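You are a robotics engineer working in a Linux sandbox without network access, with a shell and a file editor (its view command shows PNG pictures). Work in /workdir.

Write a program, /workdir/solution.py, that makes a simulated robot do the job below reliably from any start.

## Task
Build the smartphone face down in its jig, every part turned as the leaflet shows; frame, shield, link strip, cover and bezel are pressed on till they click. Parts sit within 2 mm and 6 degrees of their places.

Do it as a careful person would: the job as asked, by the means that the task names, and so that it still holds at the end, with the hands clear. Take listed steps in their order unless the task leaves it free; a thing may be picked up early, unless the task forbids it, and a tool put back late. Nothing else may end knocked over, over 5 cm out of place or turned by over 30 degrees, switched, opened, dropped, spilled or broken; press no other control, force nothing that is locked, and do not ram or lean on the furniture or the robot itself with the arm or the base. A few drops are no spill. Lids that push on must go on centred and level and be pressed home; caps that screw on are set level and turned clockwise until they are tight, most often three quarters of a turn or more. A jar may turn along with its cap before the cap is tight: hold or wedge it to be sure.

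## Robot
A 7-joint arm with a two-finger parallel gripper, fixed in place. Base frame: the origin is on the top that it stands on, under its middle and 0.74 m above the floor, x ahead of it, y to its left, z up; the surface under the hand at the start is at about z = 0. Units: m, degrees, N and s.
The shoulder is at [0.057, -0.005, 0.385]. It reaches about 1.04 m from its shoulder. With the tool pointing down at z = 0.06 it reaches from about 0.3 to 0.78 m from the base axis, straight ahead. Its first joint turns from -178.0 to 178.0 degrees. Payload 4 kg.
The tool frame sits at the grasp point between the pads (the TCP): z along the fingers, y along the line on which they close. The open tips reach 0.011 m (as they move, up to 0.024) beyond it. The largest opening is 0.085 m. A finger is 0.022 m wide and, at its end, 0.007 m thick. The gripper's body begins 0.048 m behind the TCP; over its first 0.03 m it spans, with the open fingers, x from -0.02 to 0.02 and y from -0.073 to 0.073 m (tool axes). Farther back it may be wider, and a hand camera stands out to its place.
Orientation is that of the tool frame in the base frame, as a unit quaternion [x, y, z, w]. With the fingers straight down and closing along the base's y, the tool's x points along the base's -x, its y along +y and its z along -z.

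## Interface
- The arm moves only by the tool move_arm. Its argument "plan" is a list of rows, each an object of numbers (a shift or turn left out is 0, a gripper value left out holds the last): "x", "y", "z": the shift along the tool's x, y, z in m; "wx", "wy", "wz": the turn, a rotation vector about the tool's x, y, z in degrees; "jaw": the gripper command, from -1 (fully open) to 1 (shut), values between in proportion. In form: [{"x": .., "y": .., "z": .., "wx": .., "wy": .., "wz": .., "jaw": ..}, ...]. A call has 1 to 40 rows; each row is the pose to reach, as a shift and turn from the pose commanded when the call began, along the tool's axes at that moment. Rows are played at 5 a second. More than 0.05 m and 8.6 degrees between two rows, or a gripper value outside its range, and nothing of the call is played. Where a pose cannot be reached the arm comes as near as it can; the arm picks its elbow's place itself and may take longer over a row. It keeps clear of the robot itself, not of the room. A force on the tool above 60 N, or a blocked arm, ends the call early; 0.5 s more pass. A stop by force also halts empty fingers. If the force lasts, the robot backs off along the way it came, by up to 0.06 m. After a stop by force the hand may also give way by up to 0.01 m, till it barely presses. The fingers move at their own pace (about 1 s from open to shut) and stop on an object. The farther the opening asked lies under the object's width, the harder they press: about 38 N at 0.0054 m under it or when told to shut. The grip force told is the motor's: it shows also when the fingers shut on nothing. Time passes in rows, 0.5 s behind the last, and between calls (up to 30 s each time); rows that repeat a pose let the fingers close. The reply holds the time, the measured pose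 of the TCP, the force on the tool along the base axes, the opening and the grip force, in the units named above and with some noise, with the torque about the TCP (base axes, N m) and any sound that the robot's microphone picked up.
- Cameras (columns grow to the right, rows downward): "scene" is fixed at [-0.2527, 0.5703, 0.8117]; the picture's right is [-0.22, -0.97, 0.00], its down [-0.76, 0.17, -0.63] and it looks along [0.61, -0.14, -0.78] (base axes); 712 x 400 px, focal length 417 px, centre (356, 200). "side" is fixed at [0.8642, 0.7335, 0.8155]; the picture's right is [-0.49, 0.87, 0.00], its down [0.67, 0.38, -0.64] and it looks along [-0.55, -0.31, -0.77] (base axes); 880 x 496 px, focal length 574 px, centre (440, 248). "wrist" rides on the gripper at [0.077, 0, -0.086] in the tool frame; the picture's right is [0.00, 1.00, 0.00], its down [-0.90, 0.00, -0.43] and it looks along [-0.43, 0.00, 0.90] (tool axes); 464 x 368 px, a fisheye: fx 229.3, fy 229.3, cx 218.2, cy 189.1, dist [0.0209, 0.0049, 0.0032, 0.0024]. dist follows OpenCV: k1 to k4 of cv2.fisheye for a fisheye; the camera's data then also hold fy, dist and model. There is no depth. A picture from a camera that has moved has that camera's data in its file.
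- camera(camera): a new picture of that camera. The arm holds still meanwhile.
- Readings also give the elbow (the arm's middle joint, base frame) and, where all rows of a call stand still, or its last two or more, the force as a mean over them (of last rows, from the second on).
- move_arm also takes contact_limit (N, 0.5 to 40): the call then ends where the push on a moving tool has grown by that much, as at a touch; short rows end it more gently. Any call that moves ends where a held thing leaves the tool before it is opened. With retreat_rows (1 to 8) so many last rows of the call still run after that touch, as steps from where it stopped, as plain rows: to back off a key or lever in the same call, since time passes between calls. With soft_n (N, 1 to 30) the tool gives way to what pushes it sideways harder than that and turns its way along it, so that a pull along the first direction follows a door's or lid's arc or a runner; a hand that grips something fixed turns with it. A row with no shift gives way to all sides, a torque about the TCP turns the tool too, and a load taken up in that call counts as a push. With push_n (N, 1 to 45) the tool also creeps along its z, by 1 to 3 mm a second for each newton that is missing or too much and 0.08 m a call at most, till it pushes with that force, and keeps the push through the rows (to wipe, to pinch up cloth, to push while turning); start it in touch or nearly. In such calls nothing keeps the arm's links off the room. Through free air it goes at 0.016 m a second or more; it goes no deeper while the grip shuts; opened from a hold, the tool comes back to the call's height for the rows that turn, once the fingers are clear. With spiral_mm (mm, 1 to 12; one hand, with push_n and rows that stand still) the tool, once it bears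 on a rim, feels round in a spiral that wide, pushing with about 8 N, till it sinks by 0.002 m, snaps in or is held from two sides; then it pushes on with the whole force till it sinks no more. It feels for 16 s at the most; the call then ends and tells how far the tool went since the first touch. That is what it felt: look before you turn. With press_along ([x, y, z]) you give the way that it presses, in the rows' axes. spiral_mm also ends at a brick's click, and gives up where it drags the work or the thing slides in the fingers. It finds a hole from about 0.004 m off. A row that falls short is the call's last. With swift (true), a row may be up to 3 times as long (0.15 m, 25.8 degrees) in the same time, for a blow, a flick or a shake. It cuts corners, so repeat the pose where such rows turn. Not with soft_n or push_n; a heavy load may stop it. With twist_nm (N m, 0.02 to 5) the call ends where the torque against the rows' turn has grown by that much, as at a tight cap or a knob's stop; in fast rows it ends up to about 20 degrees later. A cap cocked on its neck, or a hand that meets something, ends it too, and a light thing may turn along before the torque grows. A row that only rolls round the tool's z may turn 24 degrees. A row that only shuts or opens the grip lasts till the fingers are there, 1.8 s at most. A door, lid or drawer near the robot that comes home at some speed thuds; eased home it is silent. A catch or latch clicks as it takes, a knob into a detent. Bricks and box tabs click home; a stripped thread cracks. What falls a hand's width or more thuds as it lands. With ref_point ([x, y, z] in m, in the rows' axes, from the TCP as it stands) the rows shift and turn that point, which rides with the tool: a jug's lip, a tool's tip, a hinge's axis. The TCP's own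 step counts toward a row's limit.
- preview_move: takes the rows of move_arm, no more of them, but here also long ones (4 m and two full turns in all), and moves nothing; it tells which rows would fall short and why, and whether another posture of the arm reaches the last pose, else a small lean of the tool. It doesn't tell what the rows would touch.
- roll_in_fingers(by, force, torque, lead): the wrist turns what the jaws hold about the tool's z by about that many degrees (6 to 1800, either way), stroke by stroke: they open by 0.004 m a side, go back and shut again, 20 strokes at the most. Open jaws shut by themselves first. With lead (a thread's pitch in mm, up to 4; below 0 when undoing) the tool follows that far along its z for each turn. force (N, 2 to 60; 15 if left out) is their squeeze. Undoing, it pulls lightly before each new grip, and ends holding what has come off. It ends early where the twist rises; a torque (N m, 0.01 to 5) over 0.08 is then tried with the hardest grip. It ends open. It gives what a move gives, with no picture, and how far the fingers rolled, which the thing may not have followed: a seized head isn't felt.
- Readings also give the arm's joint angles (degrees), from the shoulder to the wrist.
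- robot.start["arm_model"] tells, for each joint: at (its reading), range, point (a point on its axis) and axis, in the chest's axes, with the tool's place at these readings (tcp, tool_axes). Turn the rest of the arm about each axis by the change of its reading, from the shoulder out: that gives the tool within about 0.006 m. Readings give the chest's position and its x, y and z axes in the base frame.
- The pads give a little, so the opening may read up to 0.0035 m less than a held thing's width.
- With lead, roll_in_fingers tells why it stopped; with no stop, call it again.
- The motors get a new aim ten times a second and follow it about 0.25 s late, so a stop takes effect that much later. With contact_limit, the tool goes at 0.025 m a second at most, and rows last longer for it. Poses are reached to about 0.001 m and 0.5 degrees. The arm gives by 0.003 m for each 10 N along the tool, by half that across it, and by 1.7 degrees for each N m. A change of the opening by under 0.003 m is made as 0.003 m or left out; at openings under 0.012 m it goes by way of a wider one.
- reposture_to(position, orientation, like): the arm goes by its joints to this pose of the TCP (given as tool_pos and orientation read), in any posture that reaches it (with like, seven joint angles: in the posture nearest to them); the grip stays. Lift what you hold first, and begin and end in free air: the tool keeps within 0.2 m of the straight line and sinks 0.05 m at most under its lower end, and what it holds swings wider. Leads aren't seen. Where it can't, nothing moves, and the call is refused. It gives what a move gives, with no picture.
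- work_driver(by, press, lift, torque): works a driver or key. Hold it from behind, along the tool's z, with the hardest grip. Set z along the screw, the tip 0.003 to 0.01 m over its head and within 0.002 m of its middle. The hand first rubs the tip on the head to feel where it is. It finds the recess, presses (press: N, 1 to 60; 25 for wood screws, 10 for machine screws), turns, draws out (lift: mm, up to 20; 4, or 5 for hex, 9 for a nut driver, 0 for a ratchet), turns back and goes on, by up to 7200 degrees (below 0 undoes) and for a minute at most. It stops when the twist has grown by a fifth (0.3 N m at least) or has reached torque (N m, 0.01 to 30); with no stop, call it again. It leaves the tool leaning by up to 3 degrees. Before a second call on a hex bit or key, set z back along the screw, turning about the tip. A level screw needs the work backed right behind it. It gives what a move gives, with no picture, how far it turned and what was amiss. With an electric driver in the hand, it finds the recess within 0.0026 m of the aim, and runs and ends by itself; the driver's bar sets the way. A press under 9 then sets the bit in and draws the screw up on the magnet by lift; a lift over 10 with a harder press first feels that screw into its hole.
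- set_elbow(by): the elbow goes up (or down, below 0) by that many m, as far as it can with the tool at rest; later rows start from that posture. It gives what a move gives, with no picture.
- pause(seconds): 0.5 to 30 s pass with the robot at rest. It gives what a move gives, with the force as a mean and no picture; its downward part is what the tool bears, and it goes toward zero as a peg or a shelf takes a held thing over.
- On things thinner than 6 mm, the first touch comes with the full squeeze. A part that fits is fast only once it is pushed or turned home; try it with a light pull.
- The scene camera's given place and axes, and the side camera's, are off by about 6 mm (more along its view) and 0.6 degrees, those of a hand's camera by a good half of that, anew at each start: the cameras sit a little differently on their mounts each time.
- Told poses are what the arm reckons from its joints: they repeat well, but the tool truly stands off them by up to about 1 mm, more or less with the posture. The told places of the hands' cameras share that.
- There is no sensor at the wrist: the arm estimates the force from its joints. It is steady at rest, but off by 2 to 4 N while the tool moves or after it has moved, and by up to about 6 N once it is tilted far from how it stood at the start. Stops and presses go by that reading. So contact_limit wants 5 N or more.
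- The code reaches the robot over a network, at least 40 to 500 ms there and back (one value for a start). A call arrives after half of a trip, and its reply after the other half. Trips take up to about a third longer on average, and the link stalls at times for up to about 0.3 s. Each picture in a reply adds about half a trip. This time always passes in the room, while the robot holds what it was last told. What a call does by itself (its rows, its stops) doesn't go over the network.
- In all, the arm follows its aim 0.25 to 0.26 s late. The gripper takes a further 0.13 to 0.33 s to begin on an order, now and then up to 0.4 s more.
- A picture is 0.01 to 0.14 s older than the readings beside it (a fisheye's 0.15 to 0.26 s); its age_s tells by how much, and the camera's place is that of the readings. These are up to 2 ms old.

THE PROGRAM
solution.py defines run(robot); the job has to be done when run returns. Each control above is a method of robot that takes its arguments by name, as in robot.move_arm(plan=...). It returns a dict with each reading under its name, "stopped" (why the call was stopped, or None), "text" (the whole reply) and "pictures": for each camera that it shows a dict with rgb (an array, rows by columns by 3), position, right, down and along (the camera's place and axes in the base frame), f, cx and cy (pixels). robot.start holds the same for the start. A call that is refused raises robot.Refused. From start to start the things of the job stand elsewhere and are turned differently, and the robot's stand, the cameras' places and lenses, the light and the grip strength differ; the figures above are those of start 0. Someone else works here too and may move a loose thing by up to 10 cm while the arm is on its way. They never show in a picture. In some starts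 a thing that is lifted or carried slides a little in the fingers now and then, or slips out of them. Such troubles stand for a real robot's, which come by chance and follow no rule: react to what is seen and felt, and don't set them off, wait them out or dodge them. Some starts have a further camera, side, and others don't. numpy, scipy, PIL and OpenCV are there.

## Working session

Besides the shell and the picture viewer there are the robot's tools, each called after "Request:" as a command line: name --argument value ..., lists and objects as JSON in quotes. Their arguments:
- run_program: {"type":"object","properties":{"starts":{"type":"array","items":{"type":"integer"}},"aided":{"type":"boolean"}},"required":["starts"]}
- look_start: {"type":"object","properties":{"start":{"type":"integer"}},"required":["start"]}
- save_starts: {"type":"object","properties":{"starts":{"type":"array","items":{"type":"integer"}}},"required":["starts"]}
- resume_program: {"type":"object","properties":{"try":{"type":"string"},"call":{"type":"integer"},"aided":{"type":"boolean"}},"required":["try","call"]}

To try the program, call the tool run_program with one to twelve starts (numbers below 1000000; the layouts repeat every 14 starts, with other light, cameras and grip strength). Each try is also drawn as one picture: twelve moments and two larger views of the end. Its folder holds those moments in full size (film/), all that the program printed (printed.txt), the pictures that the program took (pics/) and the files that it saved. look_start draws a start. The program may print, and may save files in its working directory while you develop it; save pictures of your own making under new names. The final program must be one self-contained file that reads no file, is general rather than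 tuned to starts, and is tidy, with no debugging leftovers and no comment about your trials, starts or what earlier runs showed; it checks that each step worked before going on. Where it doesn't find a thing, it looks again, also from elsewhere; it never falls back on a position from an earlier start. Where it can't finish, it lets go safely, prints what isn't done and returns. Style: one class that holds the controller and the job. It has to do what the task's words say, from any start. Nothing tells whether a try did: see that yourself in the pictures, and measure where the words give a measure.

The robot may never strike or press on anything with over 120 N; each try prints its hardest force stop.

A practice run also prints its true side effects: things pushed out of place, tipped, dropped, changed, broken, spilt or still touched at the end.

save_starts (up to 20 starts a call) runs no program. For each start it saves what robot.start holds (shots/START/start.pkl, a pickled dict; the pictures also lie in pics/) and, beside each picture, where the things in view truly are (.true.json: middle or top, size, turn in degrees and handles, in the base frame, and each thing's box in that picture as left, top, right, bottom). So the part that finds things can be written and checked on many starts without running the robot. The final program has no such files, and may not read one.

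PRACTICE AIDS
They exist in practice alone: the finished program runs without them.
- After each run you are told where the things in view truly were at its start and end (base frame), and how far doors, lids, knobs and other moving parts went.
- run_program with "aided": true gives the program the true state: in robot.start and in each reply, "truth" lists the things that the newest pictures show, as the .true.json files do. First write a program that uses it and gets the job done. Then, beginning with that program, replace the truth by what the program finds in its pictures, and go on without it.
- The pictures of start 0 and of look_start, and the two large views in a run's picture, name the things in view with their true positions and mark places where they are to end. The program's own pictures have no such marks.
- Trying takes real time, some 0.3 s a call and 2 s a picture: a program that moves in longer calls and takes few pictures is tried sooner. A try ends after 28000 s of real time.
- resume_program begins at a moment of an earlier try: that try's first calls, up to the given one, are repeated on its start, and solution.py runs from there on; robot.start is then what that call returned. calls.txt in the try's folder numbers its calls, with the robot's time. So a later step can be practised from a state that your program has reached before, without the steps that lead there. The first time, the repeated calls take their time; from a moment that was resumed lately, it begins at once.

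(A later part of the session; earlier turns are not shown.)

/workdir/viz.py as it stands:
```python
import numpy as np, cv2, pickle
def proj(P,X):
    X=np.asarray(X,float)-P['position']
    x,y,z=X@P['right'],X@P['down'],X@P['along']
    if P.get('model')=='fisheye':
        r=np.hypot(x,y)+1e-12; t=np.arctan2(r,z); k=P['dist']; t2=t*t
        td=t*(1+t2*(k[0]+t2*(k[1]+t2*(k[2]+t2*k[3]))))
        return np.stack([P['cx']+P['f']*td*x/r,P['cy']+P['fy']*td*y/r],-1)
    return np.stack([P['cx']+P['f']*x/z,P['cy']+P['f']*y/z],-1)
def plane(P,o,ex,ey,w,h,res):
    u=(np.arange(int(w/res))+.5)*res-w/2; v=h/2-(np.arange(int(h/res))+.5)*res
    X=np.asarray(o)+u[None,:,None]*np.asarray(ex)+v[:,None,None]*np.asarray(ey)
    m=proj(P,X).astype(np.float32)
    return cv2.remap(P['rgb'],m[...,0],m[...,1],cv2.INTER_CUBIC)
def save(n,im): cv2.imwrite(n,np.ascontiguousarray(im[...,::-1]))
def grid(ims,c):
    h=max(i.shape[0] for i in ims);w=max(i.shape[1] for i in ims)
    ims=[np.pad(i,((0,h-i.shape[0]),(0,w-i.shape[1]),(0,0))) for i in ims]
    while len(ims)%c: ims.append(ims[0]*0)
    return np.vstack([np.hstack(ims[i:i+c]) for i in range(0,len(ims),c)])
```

```bash
cd /workdir; cat src/20_vision.py; cat lib1.py; cat off.py; cat t1.py
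```

```text
    # ------------------------------------------------------------------ geometry

    @staticmethod
    def pose(position=(0, 0, 0), turn=(0, 0, 0)):
        """A 4 x 4 pose from a position and a rotation vector."""
        matrix = np.eye(4)
        matrix[:3, :3] = cv2.Rodrigues(np.array(turn, float))[0]
        matrix[:3, 3] = position
        return matrix

    @staticmethod
    def apply(pose, points):
        return points @ pose[:3, :3].T + pose[:3, 3]

    @staticmethod
    def turn_of(pose):
        return Rotation.from_matrix(pose[:3, :3]).as_rotvec()

    @staticmethod
    def yaw_of(pose):
        return np.arctan2(pose[1, 0] - pose[0, 1], pose[0, 0] + pose[1, 1])

    @staticmethod
    def tilt_of(pose):
        return np.arccos(min(1, abs(pose[2, 2])))

    def level(self, pose):
        return self.pose(pose[:3, 3], (0, 0, self.yaw_of(pose)))

    def shifted(self, pose, shift):
        return self.pose(shift) @ pose

    def gap(self, first, second):
        """The shift and the turn that lead from the first pose to the second, along the axes of the first."""
        between = np.linalg.inv(first) @ second
        return between[:3, 3], self.turn_of(between)

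    # ------------------------------------------------------------------ models

    def build_model(self, plates):
        """Turns a stack of plates into boxes, and into sample points on the edges that show from above."""
        shape = np.array([plate[:6] for plate in plates], float) * MM
        disc = shape[:, 3] == 0
        shape[disc, 3] = shape[disc, 2]
        half = shape[:, 2:4] / 2
        solid = shape[:, 5] > shape[:, 4]
        model = dict(shape=shape, disc=disc, colours=[plate[6] for plate in plates],
                     size=np.append(2 * (abs(shape[:, :2]) + half).max(0), shape[:, 5].max()),
                     middles=np.c_[shape[:, :2], shape[:, 4:6].mean(1)][solid],
                     halves=np.c_[half * np.where(disc, .8, 1)[:, None], (shape[:, 5] - shape[:, 4]) / 2][solid])
        spacing = np.clip(model['size'][:2].mean() / 40, .7 * MM, 4 * MM)
        points, normals, owners = [], [], []
        for index, middle in enumerate(shape[:, :2]):
            if disc[index]:
                angles = np.linspace(0, 2 * np.pi, int(2 * np.pi * half[index, 0] / spacing) + 4, endpoint=False)
                outward = np.c_[np.cos(angles), np.sin(angles)]
                rim = outward * half[index]
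            else:
                rim, outward = [], []
                for normal in np.array([(1, 0), (-1, 0), (0, 1), (0, -1)]):
                    side = abs(normal[::-1]) * half[index]
                    run = .88 * side.sum() - .5 * MM
                    for share in np.linspace(-1, 1, int(2 * run / spacing) + 1) if run > spacing / 2 else ():
                        rim.append(normal * half[index] + abs(normal[::-1]) * run * share)
                        outward.append(normal)
            points += list(middle + np.array(rim))
            normals += list(outward)
            owners += [index] * len(rim)
        points, normals, owners = np.array(points), np.array(normals, float), np.array(owners)
        inner = self.top_plate(model, points - .25 * MM * normals)
        outer = self.top_plate(model, points + .25 * MM * normals)
        names = np.array(model['colours'] + [''])
        keep = (inner == owners) & (names[inner] != names[outer]) & ((outer < 0) | (shape[outer, 5] <= shape[inner, 5]))
        inner, outer = inner[keep], outer[keep]
        rgb = np.array([COLOURS[name][0] for name in model['colours']], float)
        step = (rgb[outer] - rgb[inner]) * (outer >= 0)[:, None]
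        model.update(points=np.c_[points[keep], shape[inner, 5]], normals=np.c_[normals[keep], np.zeros(keep.sum())],
                     feet=np.where(outer < 0, shape[inner, 4], shape[outer, 5]), inner=names[inner], outline=outer < 0,
                     step=step / np.maximum(np.linalg.norm(step, axis=1), 1)[:, None])
        return model

    @staticmethod
    def top_plate(model, points):
        """For each point of the plan view, the index of the plate that shows there, or -1."""
        found = np.full(points.shape[:-1], -1)
        for index in np.argsort(model['shape'][:, 5], kind='stable'):
            offset = abs(points - model['shape'][index, :2]) / (model['shape'][index, 2:4] / 2)
            found[(np.linalg.norm(offset, axis=-1) if model['disc'][index] else offset.max(-1)) <= 1] = index
        return found

    def boxes_of(self, name, pose):
        return pose, self.models[name]['middles'], self.models[name]['halves']

    @staticmethod
    def tip_reach(width):
        """How far the finger tips stand beyond the grasp point at an opening."""
        return np.sqrt((57.5 * MM) ** 2 - (width / 2 - 5.5 * MM) ** 2) - 33.2 * MM

    def hand_boxes(self, tool, width):
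        """The fingers, their links and the gripper's body."""
        tip, inner = self.tip_reach(width), width / 2
        middles = [(0, 0, -.098)]
        halves = [(.038, .04, .05)]
        for side in (-1, 1):
            middles += [(0, side * (inner + .0035), tip - .019), (0, side * (inner + .011), tip - .036),
                        (0, side * (inner + .03) / 2 + side * .008, tip - .068)]
            halves += [(.011, .0035, .019), (.012, .011, .014), (.02, (inner + .04) / 2, .024)]
        return tool, np.array(middles), np.array(halves)

    def hidden(self, points, eye, bodies, margin=0.0):
        """Which of the points lie behind one of the bodies (pose, box middles, box half sizes), seen from the eye."""
        result = np.zeros(len(points), bool)
        for pose, middles, halves in bodies:
            back = np.linalg.inv(pose)
            start = self.apply(back, points)
            ray = self.apply(back, eye) - start
            ray[abs(ray) < 1e-9] = 1e-9
            grown = halves + (margin, margin, 0)
            low = (middles - grown - start[:, None]) / ray[:, None]
            high = (middles + grown - start[:, None]) / ray[:, None]
            enter, leave = np.minimum(low, high).max(2), np.maximum(low, high).min(2)
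            result |= (leave > np.maximum(enter, 0) + .002).any(1)
        return result

    # ------------------------------------------------------------------ pictures

    def view_of(self, picture, hand=None):
        view = dict(picture, image=picture['rgb'].astype(np.float32) * self.balance, hand=hand, mounted=np.eye(4))
        view['mounted'][:3] = np.c_[picture['right'], picture['down'], picture['along'], picture['position']]
        return view

    def eye_of(self, view):
        return view['mounted'] @ self.mount if view['hand'] else view['mounted']

    def project(self, view, points):
        """The pixels of points in the base frame, and whether they are in the picture."""
        eye = self.eye_of(view)
        local = (points - eye[:3, 3]) @ eye[:3, :3]
        radius = np.hypot(local[..., 0], local[..., 1]) + 1e-12
        angle = np.arctan2(radius, local[..., 2])
        if view.get('model') == 'fisheye':
            scale = angle * np.polyval(np.append(view['dist'][::-1], 1), angle ** 2) / radius
        else:
            scale = 1 / np.maximum(local[..., 2], 1e-3)
        pixels = local[..., :2] * scale[..., None] * (view['f'], view.get('fy', view['f'])) + (view['cx'], view['cy'])
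        rows, columns = view['image'].shape[:2]
        inside = (pixels > 3).all(-1) & (pixels < (columns - 4, rows - 4)).all(-1) & (angle < 57 * DEG)
        return pixels, inside

    @staticmethod
    def sample(view, pixels):
        flat = pixels.reshape(len(pixels), -1, 2).astype(np.float32)
        values = cv2.remap(view['image'], flat, None, cv2.INTER_CUBIC, borderMode=cv2.BORDER_REPLICATE)
        return values.reshape(pixels.shape[:-1] + (3,))

    @staticmethod
    def hue_of(rgb):
        red, green, blue = np.moveaxis(np.asarray(rgb, np.float32), -1, 0)
        mean = (red + green + blue) / 3 + 12
        return np.stack([(red - green) / mean, ((red + green) / 2 - blue) / mean], -1) * .7

    def likeness(self, rgb, colour):
        """How well pixels match a colour, from 0 to 1. Bright metal loses its hue in a highlight."""
        typical, spread = COLOURS[colour]
        match = 1 / (1 + (((self.hue_of(rgb) - self.hue_of(typical)) / spread) ** 2).sum(-1) ** 2 / 2)
        light = rgb.mean(-1)
        if colour == 'dark':
            return match * np.clip((135 - light) / 55, 0, 1)
        if colour == 'slate':
            return match * np.clip((185 - light) / 50, 0, 1)
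        if colour in ('grey', 'white'):
            return match * np.clip((light - 60) / 55, 0, 1)
        if colour in ('gold', 'copper'):
            return np.maximum(match, np.clip((light - 190) / 40, 0, 1) * np.clip((rgb[..., 0] - rgb[..., 2]) / 30, 0, 1))
        return match

    # ------------------------------------------------------------------ fitting a model to pictures

    def match_edges(self, name, pose, view, reach, bodies):
        """Looks for each visible edge point of a model within reach pixels of where the pose puts it.

        Returns the points, how the edge's pixel offset grows as they move, the offsets found and their weights.
        """
        model, eye = self.models[name], self.eye_of(view)[:3, 3]
        normals = model['normals'] @ pose[:3, :3].T
        tops = self.apply(pose, model['points'])
        feet = self.apply(pose, np.c_[model['points'][:, :2], model['feet']])
        facing = ((eye - tops) * normals).sum(1) > 0
        black = np.isin(model['inner'], ('dark', 'slate'))
        points = np.where((facing & black)[:, None], feet, tops)
        pixels, inside = self.project(view, points)
        slope = np.stack([self.project(view, points + axis)[0] - pixels for axis in np.eye(3) * 1e-5], -1) / 1e-5
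        along = np.einsum('nij,nj->ni', slope, np.cross(pose[:3, 2], normals))
        along /= np.linalg.norm(along, axis=1)[:, None]
        across = along[:, ::-1] * (-1, 1)
        gradient = np.einsum('ni,nij->nj', across, slope)
        flank = abs((gradient * (tops - feet)).sum(1)) * (facing & ~black)
        trust = np.where(flank > 3.5, .25, np.exp(-(flank / .8) ** 2))
        seen = inside & (trust > .1) & ~self.hidden(points + normals * .1 * MM, eye, [self.boxes_of(name, pose)])
        seen[seen] = ~self.hidden(points[seen], eye, bodies, .6 * MM)
        if view['hand']:
            seen[seen] = ~self.hidden(points[seen], eye, [view['hand']], -.6 * MM if name == self.held else 2 * MM)
        if not seen.any():
            return np.zeros((0, 3)), np.zeros((0, 3)), np.zeros(0), np.zeros(0), np.zeros(0)
        offsets = np.arange(-reach - 2, reach + 2.01, .25)
        lines = pixels[seen, None] + across[seen, None] * offsets[:, None]
        profile = sum(self.sample(view, lines + along[seen, None] * side) for side in (-1, 0, 1)) / 3
        change = profile[:, 12:-4] - profile[:, 4:-12]
        strength = np.where(model['outline'][seen, None], np.linalg.norm(change, axis=2),
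                            np.einsum('nsc,nc->ns', change, model['step'][seen]))
        belongs = np.zeros(strength.shape)
        for colour in set(model['inner'][seen]):
            rows = model['inner'][seen] == colour
            within, beyond = self.likeness(profile[rows, 2:-14], colour), self.likeness(profile[rows, 14:-2], colour)
            belongs[rows] = .25 + .75 * np.clip(within * (1.4 - beyond), 0, 1)
        offsets = offsets[8:-8]
        peak = np.zeros(strength.shape, bool)
        peak[:, 1:-1] = (strength[:, 1:-1] >= strength[:, :-2]) & (strength[:, 1:-1] > strength[:, 2:])
        merit = peak * np.sqrt(np.maximum(strength, 0)) * belongs * np.exp(-.5 * (offsets / reach) ** 2)
        rows, best = np.arange(len(merit)), np.clip(merit.argmax(1), 1, len(offsets) - 2)
        before, at, after = (strength[rows, best + k] for k in (-1, 0, 1))
        found = offsets[best] + .125 * np.clip((after - before) / np.maximum(2 * at - before - after, 1e-6), -1, 1)
        clear = peak[rows, best] * np.clip((at - 6) / 22, 0, 1) * np.sqrt(belongs[rows, best])
        return points[seen], gradient[seen], found, clear * trust[seen], trust[seen]

    def fit(self, name, pose, views, spread, reaches=(6, 4, 3, 2, 2), bodies=()):
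        """Moves a pose till the model's edges lie on those in the views.

        spread tells how far it may be off: along x, y and z in mm, then in tilt and in yaw in degrees.
        Returns the pose and the share of the visible edges that agree with it.
        """
        prior = 1 / np.r_[np.array(spread[:3]) * MM, np.array(spread)[[3, 3, 4]] * DEG] ** 2
        centre = self.pose((0, 0, self.models[name]['points'][:, 2].mean()))
        first = now = pose @ centre
        share = 0.0
        for reach in reaches:
            terms = [self.match_edges(name, now @ np.linalg.inv(centre), view, reach, bodies) for view in views]
            points, gradient, found, weight, trust = map(np.concatenate, zip(*terms))
            if trust.sum() < 12:
                return pose, 0.0
            jacobian = np.c_[gradient @ now[:3, :3], np.cross(points - now[:3, 3], gradient) @ now[:3, :3]]
            strayed, step = np.concatenate(self.gap(first, now)), np.zeros(6)
            for scale in np.array([.5, .35, .25, .25]) * reach:
                weighted = jacobian.T * (weight / (1 + ((found - jacobian @ step) / scale) ** 2))
                step = np.linalg.solve(weighted @ jacobian + np.diag(prior), weighted @ found - prior * strayed)
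            now = now @ self.pose(step[:3], step[3:])
            share = (weight * (abs(found - jacobian @ step) < .8)).sum() / trust.sum()
        return now @ np.linalg.inv(centre), share

    def colour_score(self, name, pose, views, bodies=()):
        """How well the colours on a thing's top agree with the views, from 0 to 1."""
        model = self.models[name]
        grid = np.stack(np.meshgrid(*[np.linspace(-.46, .46, 31) * side for side in model['size'][:2]]), -1).reshape(-1, 2)
        plates = self.top_plate(model, grid)
        points = self.apply(pose, np.c_[grid, model['shape'][plates, 5] + .1 * MM])[plates >= 0]
        colours = np.array(model['colours'])[plates[plates >= 0]]
        matches = {colour: [] for colour in set(colours)}
        for view in views:
            pixels, seen = self.project(view, points)
            seen &= ~self.hidden(points, self.eye_of(view)[:3, 3], list(bodies) + ([view['hand']] if view['hand'] else []))
            rgb = self.sample(view, pixels[None])[0]
            for colour in matches:
                matches[colour] += list(self.likeness(rgb[seen & (colours == colour)], colour))
        means = [(np.mean(values), np.sqrt(len(values))) for values in matches.values() if values]
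        if not means:
            return 0.0
        means, weights = np.array(means).T
        return float(np.exp(np.average(np.log(means + .02), weights=weights)))

    def plan_view(self, view, centre, radius, height, cell):
        """The picture as seen straight from above on a level plane, and where it shows that plane."""
        steps = np.arange(-radius, radius, cell)
        points = np.stack(np.broadcast_arrays(centre[0] + steps[None], centre[1] + steps[:, None], height), -1)
        pixels, seen = self.project(view, points)
        if view['hand']:
            coarse = points[::4, ::4]
            blocked = self.hidden(coarse.reshape(-1, 3), self.eye_of(view)[:3, 3], [view['hand']], 2 * MM)
            seen &= ~np.kron(blocked.reshape(coarse.shape[:2]), np.ones((4, 4), bool))[:len(steps), :len(steps)]
        return self.sample(view, pixels), seen, points

    def candidates(self, name, view, centre, radius, height, count=3):
        """The likeliest level poses of a thing with its top near a height, by its pattern of colours: (score, pose)."""
        model = self.models[name]
        size = model['size']
        cell = max(.9 * MM, size[:2].mean() / 45)
        span = np.hypot(*size[:2]) / 2 + 4 * cell
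        rgb, seen, points = self.plan_view(view, centre, radius + span, height, cell)
        colours = sorted(set(model['colours']))
        maps = {colour: np.where(seen, self.likeness(rgb, colour), .25).astype(np.float32) for colour in colours}
        reach = int(span / cell)
        grid = np.stack(np.meshgrid(*[np.arange(-reach, reach + 1) * cell] * 2), -1)
        best = yaws = 0
        for yaw in np.arange(0, 360, 8 if size[:2].max() > .04 else 15) * DEG:
            local = grid @ self.pose(turn=(0, 0, yaw))[:2, :2]
            plates = self.top_plate(model, local)
            beyond = (abs(local) - size[:2] / 2).max(-1)
            ring = (beyond > cell) & (beyond < 4 * cell)
            total = weights = 0
            for colour in colours:
                own = np.append(np.array(model['colours']) == colour, False)[plates]
                other = (ring | (plates >= 0)) & ~own
                if own.any():
                    kernel = (own / own.sum() - .7 * other / other.sum()).astype(np.float32)
                    weight = own.sum() ** .25
                    total = total + weight * np.log(np.maximum(cv2.matchTemplate(maps[colour], kernel, cv2.TM_CCORR), 0) + .05)
                    weights += weight
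            score = np.exp(total / weights)
            yaws, best = np.where(score > best, yaw, yaws), np.maximum(score, best)
        found = []
        for _ in range(count):
            row, column = np.unravel_index(best.argmax(), best.shape)
            place = points[row + reach, column + reach] - (0, 0, model['points'][:, 2].mean())
            found.append((float(best[row, column]), self.pose(place, (0, 0, yaws[row, column]))))
            cv2.circle(best, (int(column), int(row)), int(size[:2].min() / cell * .6) + 1, 0, -1)
        return found
import numpy as np, cv2, pickle
from scipy.spatial.transform import Rotation as Rot
def rot(v): return cv2.Rodrigues(np.asarray(v,float))[0]
def down(yaw):
    c,s=np.cos(np.radians(yaw)),np.sin(np.radians(yaw))
    return np.array([[-c,-s,0],[-s,c,0],[0,0,-1.]])
class Arm:
    def __init__(s, robot, start=None):
        s.r=robot; st=start or robot.start; s.last=st
        m=st['arm_model']; c=np.array(st['chest position'])
        s.q0=np.radians(m['at']); s.pt=np.array(m['point'])+c; s.ax=np.array(m['axis']); s.ax/=np.linalg.norm(s.ax,axis=1)[:,None]
        s.tcp=np.array(m['tcp'])+c; s.R0=np.array(m['tool_axes']).T; s.rng=np.radians(m['range'])
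        s.read(st)
    def read(s,o):
        s.last=o; s.p=np.array(o['tool_pos']); s.R=Rot.from_quat(o['orientation']).as_matrix(); s.q=np.radians(o['joint angles']); return o
    def fk(s,q):
        R=np.eye(3);t=np.zeros(3);P=[];A=[]
        for i in range(7):
            P.append(R@s.pt[i]+t);A.append(R@s.ax[i])
            Ri=rot(s.ax[i]*(q[i]-s.q0[i])); t=t+R@(s.pt[i]-Ri@s.pt[i]); R=R@Ri
        return R@s.tcp+t,R@s.R0,np.array(P),np.array(A)
    def ik(s,p,R):
        a=np.arctan2(p[1],p[0]-0.06); yaw=np.arctan2(R[0,1]*-1,R[1,1])
        q=np.array([a,0.6,0,1.6,0,0.9,yaw-a+np.pi]); free=[0,1,3,4,5,6]
        for it in range(60):
            pp,RR,P,A=s.fk(q); e=np.r_[p-pp,0.3*cv2.Rodrigues(R@RR.T)[0].ravel()]
            if np.linalg.norm(e)<1e-5: break
            J=np.c_[np.cross(A,pp-P),0.3*A].T[:,free]
            d=J.T@np.linalg.solve(J@J.T+1e-5*np.eye(6),e); q[free]+=d*min(1,0.4/np.abs(d).max()); q[3]=max(q[3],0.05)
        q=(q+np.pi)%(2*np.pi)-np.pi
        if np.linalg.norm(e)>1e-3 or (q<s.rng[:,0]+0.02).any() or (q>s.rng[:,1]-0.02).any(): return None
        return q
    def post(s,p,R):
        q=s.ik(np.array(p,float),R)
        if q is None: print('no ik',p); return None
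        return s.read(s.r.reposture_to(position=list(map(float,p)),orientation=Rot.from_matrix(R).as_quat().tolist(),like=np.degrees(q).tolist()))
    def go(s,p,R=None,jaw=None,step=0.045,hold=1,**kw):
        R=s.R if R is None else R
        d=s.R.T@(np.array(p)-s.p); w=Rot.from_matrix(s.R.T@R).as_rotvec(degrees=True)
        n=int(max(1,np.ceil(np.linalg.norm(d)/step),np.ceil(np.linalg.norm(w)/8)))
        rows=[dict(zip(('x','y','z','wx','wy','wz'),map(float,np.r_[d,w]*(i+1)/n))) for i in range(n)]
        rows+= [dict(rows[-1]) for _ in range(hold)]
        if jaw is not None: rows[0]['jaw']=jaw
        o=s.read(s.r.move_arm(plan=rows,**kw))
        if o['stopped']: print('STOP',o['stopped'])
        return o
    def jaw(s,j):
        return s.read(s.r.move_arm(plan=[{'jaw':j}]))
    def pic(s,name,cam='wrist'):
        o=s.r.camera(camera=cam); o=dict(s.last,pictures=o['pictures'],truth=o.get('truth'))
        pickle.dump(o,open(f'{name}.pkl','wb'))
        return o
import pickle,glob,json,numpy as np,cv2,time
from scipy.spatial.transform import Rotation
src=open('src/00_head.py').read()+'''
class B:
    def __init__(self):
        self.models={n:self.build_model(p) for n,p in MODELS.items()}
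        self.mount=np.eye(4); self.balance=np.ones(3,np.float32); self.held=None
'''+open('src/20_vision.py').read()
exec(src)
def loadv(b,f):
    o=pickle.load(open(f,'rb')); T=np.eye(4); T[:3,:3]=Rotation.from_quat(o['orientation']).as_matrix(); T[:3,3]=o['tool_pos']
    return b.view_of(o['pictures']['wrist'],b.hand_boxes(T,o['width']))
def fmt(T): return f"{np.round(T[:3,3]*1e3,2)} {Rotation.from_matrix(T[:3,:3]).as_euler('ZYX',degrees=True).round(1)}"
def draw(b,name,T,v,scale=4,pad=14,bodies=()):
    pts,g,f,w,t=b.match_edges(name,T,v,2,bodies)
    allp=b.project(v,b.apply(T,b.models[name]['points']))[0]
    lo=np.maximum(allp.min(0)-pad,0).astype(int); hi=np.minimum(allp.max(0)+pad,v['rgb'].shape[1::-1]).astype(int)
    if (hi<=lo).any(): return np.zeros((10,10,3),np.uint8)
    if scale>20: scale=scale/(hi-lo).max()
    im=cv2.resize(v['rgb'][lo[1]:hi[1],lo[0]:hi[0]],None,fx=scale,fy=scale,interpolation=cv2.INTER_CUBIC)
    for u,ff,ww in zip(b.project(v,pts)[0],f,w):
        c=(0,255,0) if abs(ff)<.8 and ww>.1 else (255,0,255)
        cv2.circle(im,tuple(np.round(((u-lo+.5)*scale-.5)*16).astype(int)),14,c,-1,cv2.LINE_AA,4)
    return im
from viz import save,grid
from off import *
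b=B(); c=np.load('cal0.npy'); b.mount=b.pose(c[:3],c[3:6])
D={'jig':('jig',8,(.34,.355,0),180),'display':('display',3,(.196,.511,.006),-97),'frame':('frame',4,(.586,.417,.012),108),'motor':('motor',3,(.06,.437,.011),180),'charging board':('motor',3,(.056,.375,.011),180),'loudspeaker':('silver',3,(.11,.375,.011),180),'silver camera':('silver',3,(.11,.437,.011),180),'gold camera':('ear',3,(.158,.437,.011),180),'earpiece':('ear',3,(.208,.437,.011),180),'main board':('board',3,(.105,.313,.011),180),'battery':('battery',3,(.395,.505,0),-87),'shield':('shield',3,(.032,.313,.011),180),'link strip':('strip',3,(-.008,.403,.011),180),'cover':('cover',4,(.668,.354,.004),-176),'bezel':('ear',3,(.18,.389,.011),180)}
def views(n): return [loadv(b,f'runs/006_start0/{D[n][0]}{k}.pkl') for k in range(D[n][1])]
if __name__=='__main__':
  ims=[];P={}
  for n,(f,k,p,yaw) in D.items():
    V=views(n); t=time.time()
    C=b.candidates(n,V[0],p,0.12,0.016); t1=time.time()-t
    T,s=b.fit(n,C[0][1],V,(10,10,10,15,10),(10,8,6,4,3,2,2)); P[n]=T
    print(n.ljust(15),[round(x[0],2) for x in C],fmt(T),p,round(s,2),round(b.colour_score(n,T,V),2),round(t1,2),round(time.time()-t-t1,2))
    ims.append(draw(b,n,T,V[1],330))
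  save('tmp/a.png',grid(ims,5)); pickle.dump(P,open('tmp/P.pkl','wb'))
```

```bash
cd /workdir; cat viz.py; cat cal1.py; cat body.py; cat shots/0/*.true.json 2>/dev/null | head -c 3000; ls shots/0 shots/0/pics; python3 -c "
import pickle
s=pickle.load(open('shots/0/start.pkl','rb'))
print(s.keys()); print(s['text']); print(s['arm_model'])
"
```

```text
import numpy as np, cv2, pickle
def proj(P,X):
    X=np.asarray(X,float)-P['position']
    x,y,z=X@P['right'],X@P['down'],X@P['along']
    if P.get('model')=='fisheye':
        r=np.hypot(x,y)+1e-12; t=np.arctan2(r,z); k=P['dist']; t2=t*t
        td=t*(1+t2*(k[0]+t2*(k[1]+t2*(k[2]+t2*k[3]))))
        return np.stack([P['cx']+P['f']*td*x/r,P['cy']+P['fy']*td*y/r],-1)
    return np.stack([P['cx']+P['f']*x/z,P['cy']+P['f']*y/z],-1)
def plane(P,o,ex,ey,w,h,res):
    u=(np.arange(int(w/res))+.5)*res-w/2; v=h/2-(np.arange(int(h/res))+.5)*res
    X=np.asarray(o)+u[None,:,None]*np.asarray(ex)+v[:,None,None]*np.asarray(ey)
    m=proj(P,X).astype(np.float32)
    return cv2.remap(P['rgb'],m[...,0],m[...,1],cv2.INTER_CUBIC)
def save(n,im): cv2.imwrite(n,np.ascontiguousarray(im[...,::-1]))
def grid(ims,c):
    h=max(i.shape[0] for i in ims);w=max(i.shape[1] for i in ims)
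    ims=[np.pad(i,((0,h-i.shape[0]),(0,w-i.shape[1]),(0,0))) for i in ims]
    while len(ims)%c: ims.append(ims[0]*0)
    return np.vstack([np.hstack(ims[i:i+c]) for i in range(0,len(ims),c)])
from cal0 import *
V=[(L(f'jig{k}'),0) for k in range(8)]+[(L(f'ear{k}'),1) for k in range(3)]+[(L(f'motor{k}'),2) for k in range(3)]
F=[(P['rgb'][...,0].astype(float)-(P['rgb'][...,1] if o==0 else 0)) for P,o in V]
def geo(x,o,m):
    if o==0: return rect(*x[9:14],m=m)
    if o==1: return rect(*x[14:18],0.017,m=m,n=10)
    return rect(*x[18:22],0.017,m=m,n=10)
for free in (0,1):
    x=np.r_[0.0044,0.004,0.003,np.radians([-.67,.31,-.26]),np.zeros(3),0.34,0.355,0.048,0.112,0.018,0.208,0.437,0.021,0.015,0.06,0.437,0.013,0.015]
    for rng in (8,6,3,2,2):
        m=0.2 if rng>5 else 0.1
        M=[match(corr(P,x[:9]),f,*geo(x,o,m),rng) for (P,o),f in zip(V,F)]
        def res(x):
            return np.concatenate([(((proj(corr(P,x[:9]),geo(x,o,m)[0])-mm[0])*mm[1]).sum(1))[mm[2]] for (P,o),mm in zip(V,M)]+[x[6:9]*(1e-3 if free and rng<5 else 1e3)*np.array([100,1,1])])
        r=least_squares(res,x,loss='soft_l1',f_scale=0.3,x_scale='jac'); x=r.x
    print(np.round(x[:3]*1e3,2),np.degrees(x[3:6]).round(2),x[6:9].round(4),np.round(x[9:]*1e3,2),np.sqrt(np.mean(r.fun**2)),np.median(abs(r.fun)))
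    np.save(f'cal{free}.npy',x[:9])
def run(robot):
    a=Arm(robot)
    a.go([0.42,0.3,0.36],down(0))
    def view(name,tgt,yaw,h,tilt=0,off=0.045):
        R=down(yaw)@Rot.from_euler('y',-tilt,degrees=True).as_matrix()
        p=np.array(tgt)-down(yaw)[:,0]*off+[0,0,h]
        if a.p[2]<0.09: a.go(np.r_[a.p[:2],0.1],hold=0)
        o=a.post(np.r_[p[:2],max(p[2],0.1)],R)
        if o is None: return
        e0=a.p-np.r_[p[:2],max(p[2],0.1)]
        o=a.go(p,R,hold=2)
        print(name,o['t'],np.round(e0*1e3,1),np.round((a.p-p)*1e3,1),o['joint angles'],o['force'])
        a.pic(name)
    k=0
    for yaw in (-10,-100,-190,-280):
        for h,off in ((0.1,0.0),(0.025,0.04)):
            view(f'jig{k}',[0.34,0.355,0.02],yaw,h,0,off); k+=1
    things={'battery':[0.395,0.505,0.005],'display':[0.196,0.511,0.015],'ear':[0.185,0.415,0.018],'silver':[0.11,0.42,0.018],'motor':[0.05,0.41,0.018],'board':[0.105,0.32,0.018],'shield':[0.04,0.33,0.018],'strip':[-0.008,0.403,0.015]}
    for n,t in things.items():
        for j,yaw in enumerate((0,-90,180)):
            view(f'{n}{j}',t,yaw,0.018,0,0.06)
    for n,t in {'frame':[0.586,0.417,0.019],'cover':[0.668,0.354,0.019]}.items():
        for j,yaw in enumerate((-30,-120,-200,-290)):
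            view(f'{n}{j}',t,yaw,0.025,0,0.04 if n=='frame' else 0.02)
    a.go(np.r_[a.p[:2],0.1],hold=0)
    a.post([0.34,0.355,0.1],down(-90))
    for j in (-0.5,0,0.3,0.6,0.8,1):
        o=a.jaw(j); print(j,o['t'],o['width'],o['gripper_force']); a.pic(f'jaw{j}')
    for d in (0.0002,0.0002,0.0002,0.0005,0.0005,-0.0002,-0.0002,-0.0005,-0.001,0.002):
        p0=a.p.copy(); a.go(a.p+[d,0,0],hold=1); print(d*1e3,np.round((a.p-p0)*1e3,2))
    print(a.last['text'])
shots/0:
pics
start.pkl

shots/0/pics:
000_scene.json
000_scene.png
000_scene.true.json
000_side.json
000_side.png
000_side.true.json
000_wrist.json
000_wrist.png
000_wrist.true.json
dict_keys(['stopped', 'text', 't', 'tool_pos', 'orientation', 'force', 'moment', 'width', 'gripper_force', 'joint angles', 'elbow', 'chest position', 'chest axes', 'pictures', 'arm_model'])
t: 0.0
tool_pos: [0.456, 0.0895, 0.3506]
orientation: [0.001, 1.0, 0.0, 0.001]
force: [0.0, 0.0, 0.0]
moment: [0.0, 0.0, 0.0]
width: 0.0853
gripper_force: 0.1
joint angles: [-30.7, 30.1, -65.7, 96.3, 28.7, 72.4, 138.8]
elbow: [0.2332, -0.113, 0.752]
chest position: [0.0001, 0.0001, 0.3846]
chest axes: [[1.0, 0.0, 0.0], [0.0, 1.0, 0.0], [0.0, 0.0, 1.0]]
{'at': [-30.66, 30.12, -65.7, 96.28, 28.68, 72.44, 138.82], 'range': [[-175.0, 175.0], [-126.0, 126.0], [-175.0, 175.0], [2.0, 145.0], [-175.0, 175.0], [-117.0, 117.0], [-175.0, 175.0]], 'point': [[0.06, 0.0, -0.1283], [0.0573, -0.0046, 0.0], [0.1448, -0.0639, 0.182], [0.2326, -0.113, 0.3669], [0.3795, 0.0225, 0.3073], [0.4556, 0.0891, 0.2755], [0.4557, 0.0893, 0.1081]], 'axis': [[0.0, 0.0, 1.0], [0.51, 0.8602, 0.0], [-0.4316, 0.2559, -0.865], [-0.4683, 0.756, 0.4574], [-0.7191, -0.6269, 0.2999], [-0.6573, 0.7537, -0.0005], [-0.0017, -0.0009, 1.0]], 'slides': [False, False, False, False, False, False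, False], 'tcp': [0.456, 0.0895, -0.034], 'tool_axes': [[-1.0, 0.0015, -0.0017], [0.0015, 1.0, 0.0009], [0.0017, 0.0009, -1.0]]}
```

View /workdir/start0/pics/000_side.png

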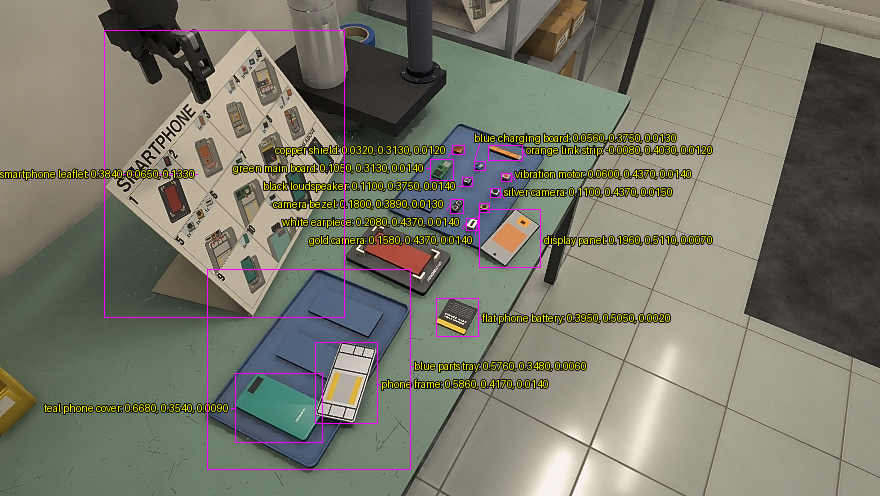

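View /workdir/start0/pics/000_scene.png

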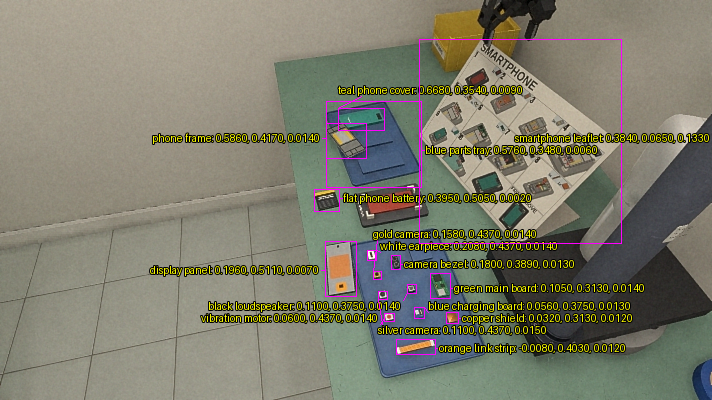

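```bash
cd /workdir; python3 -c "
import json,glob,numpy as np
t=json.load(open('shots/0/pics/000_scene.true.json'))
print(json.dumps(t)[:1500])
"; python3 - <<'E'
import cv2,numpy as np,glob,os
os.chdir('/workdir')
from viz import grid
ims=[]
for s in range(14):
    im=cv2.imread(f'shots/{s}/pics/000_scene.png'); cv2.putText(im,str(s),(10,40),0,1.3,(0,0,255),3); ims.append(im)
cv2.imwrite('tmp/l1.png',grid(ims[:8],2)); cv2.imwrite('tmp/l2.png',grid(ims[8:],2))
E
```

```text
{"time_s": 0.0, "things": [{"name": "display panel", "centre": [0.196, 0.511, 0.007], "size": [0.06, 0.126, 0.003], "yaw": -97.0, "tilt": 10, "foot_top_z": [0.0, 0.015], "box": [325, 241, 356, 296]}, {"name": "black loudspeaker", "centre": [0.11, 0.375, 0.014], "size": [0.015, 0.015, 0.006], "yaw": 180.0, "tilt": 0, "foot_top_z": [0.011, 0.017], "box": [407, 284, 416, 293]}, {"name": "blue charging board", "centre": [0.056, 0.375, 0.013], "size": [0.02, 0.015, 0.005], "yaw": 180.0, "tilt": 0, "foot_top_z": [0.011, 0.016], "box": [414, 307, 424, 318]}, {"name": "vibration motor", "centre": [0.06, 0.437, 0.014], "size": [0.013, 0.015, 0.006], "yaw": 180.0, "tilt": 0, "foot_top_z": [0.011, 0.017], "box": [384, 313, 394, 321]}, {"name": "green main board", "centre": [0.105, 0.313, 0.014], "size": [0.052, 0.026, 0.006], "yaw": 180.0, "tilt": 0, "foot_top_z": [0.011, 0.017], "box": [430, 273, 450, 298]}, {"name": "white earpiece", "centre": [0.208, 0.437, 0.014], "size": [0.021, 0.015, 0.006], "yaw": 180.0, "tilt": 0, "foot_top_z": [0.011, 0.017], "box": [367, 250, 376, 260]}, {"name": "gold camera", "centre": [0.158, 0.437, 0.014], "size": [0.013, 0.015, 0.007], "yaw": 180.0, "tilt": 0, "foot_top_z": [0.011, 0.018], "box": [373, 271, 381, 279]}, {"name": "silver camera", "centre": [0.11, 0.437, 0.015], "size":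 [0.015, 0.015, 0.007], "yaw": 180.0, "tilt": 0, "foot_top_z": [0.011, 0.018], "box": [378, 291, 387, 299]}, {"name": "flat phone battery", "centre": [0.395, 0.505, 0.002], "
```

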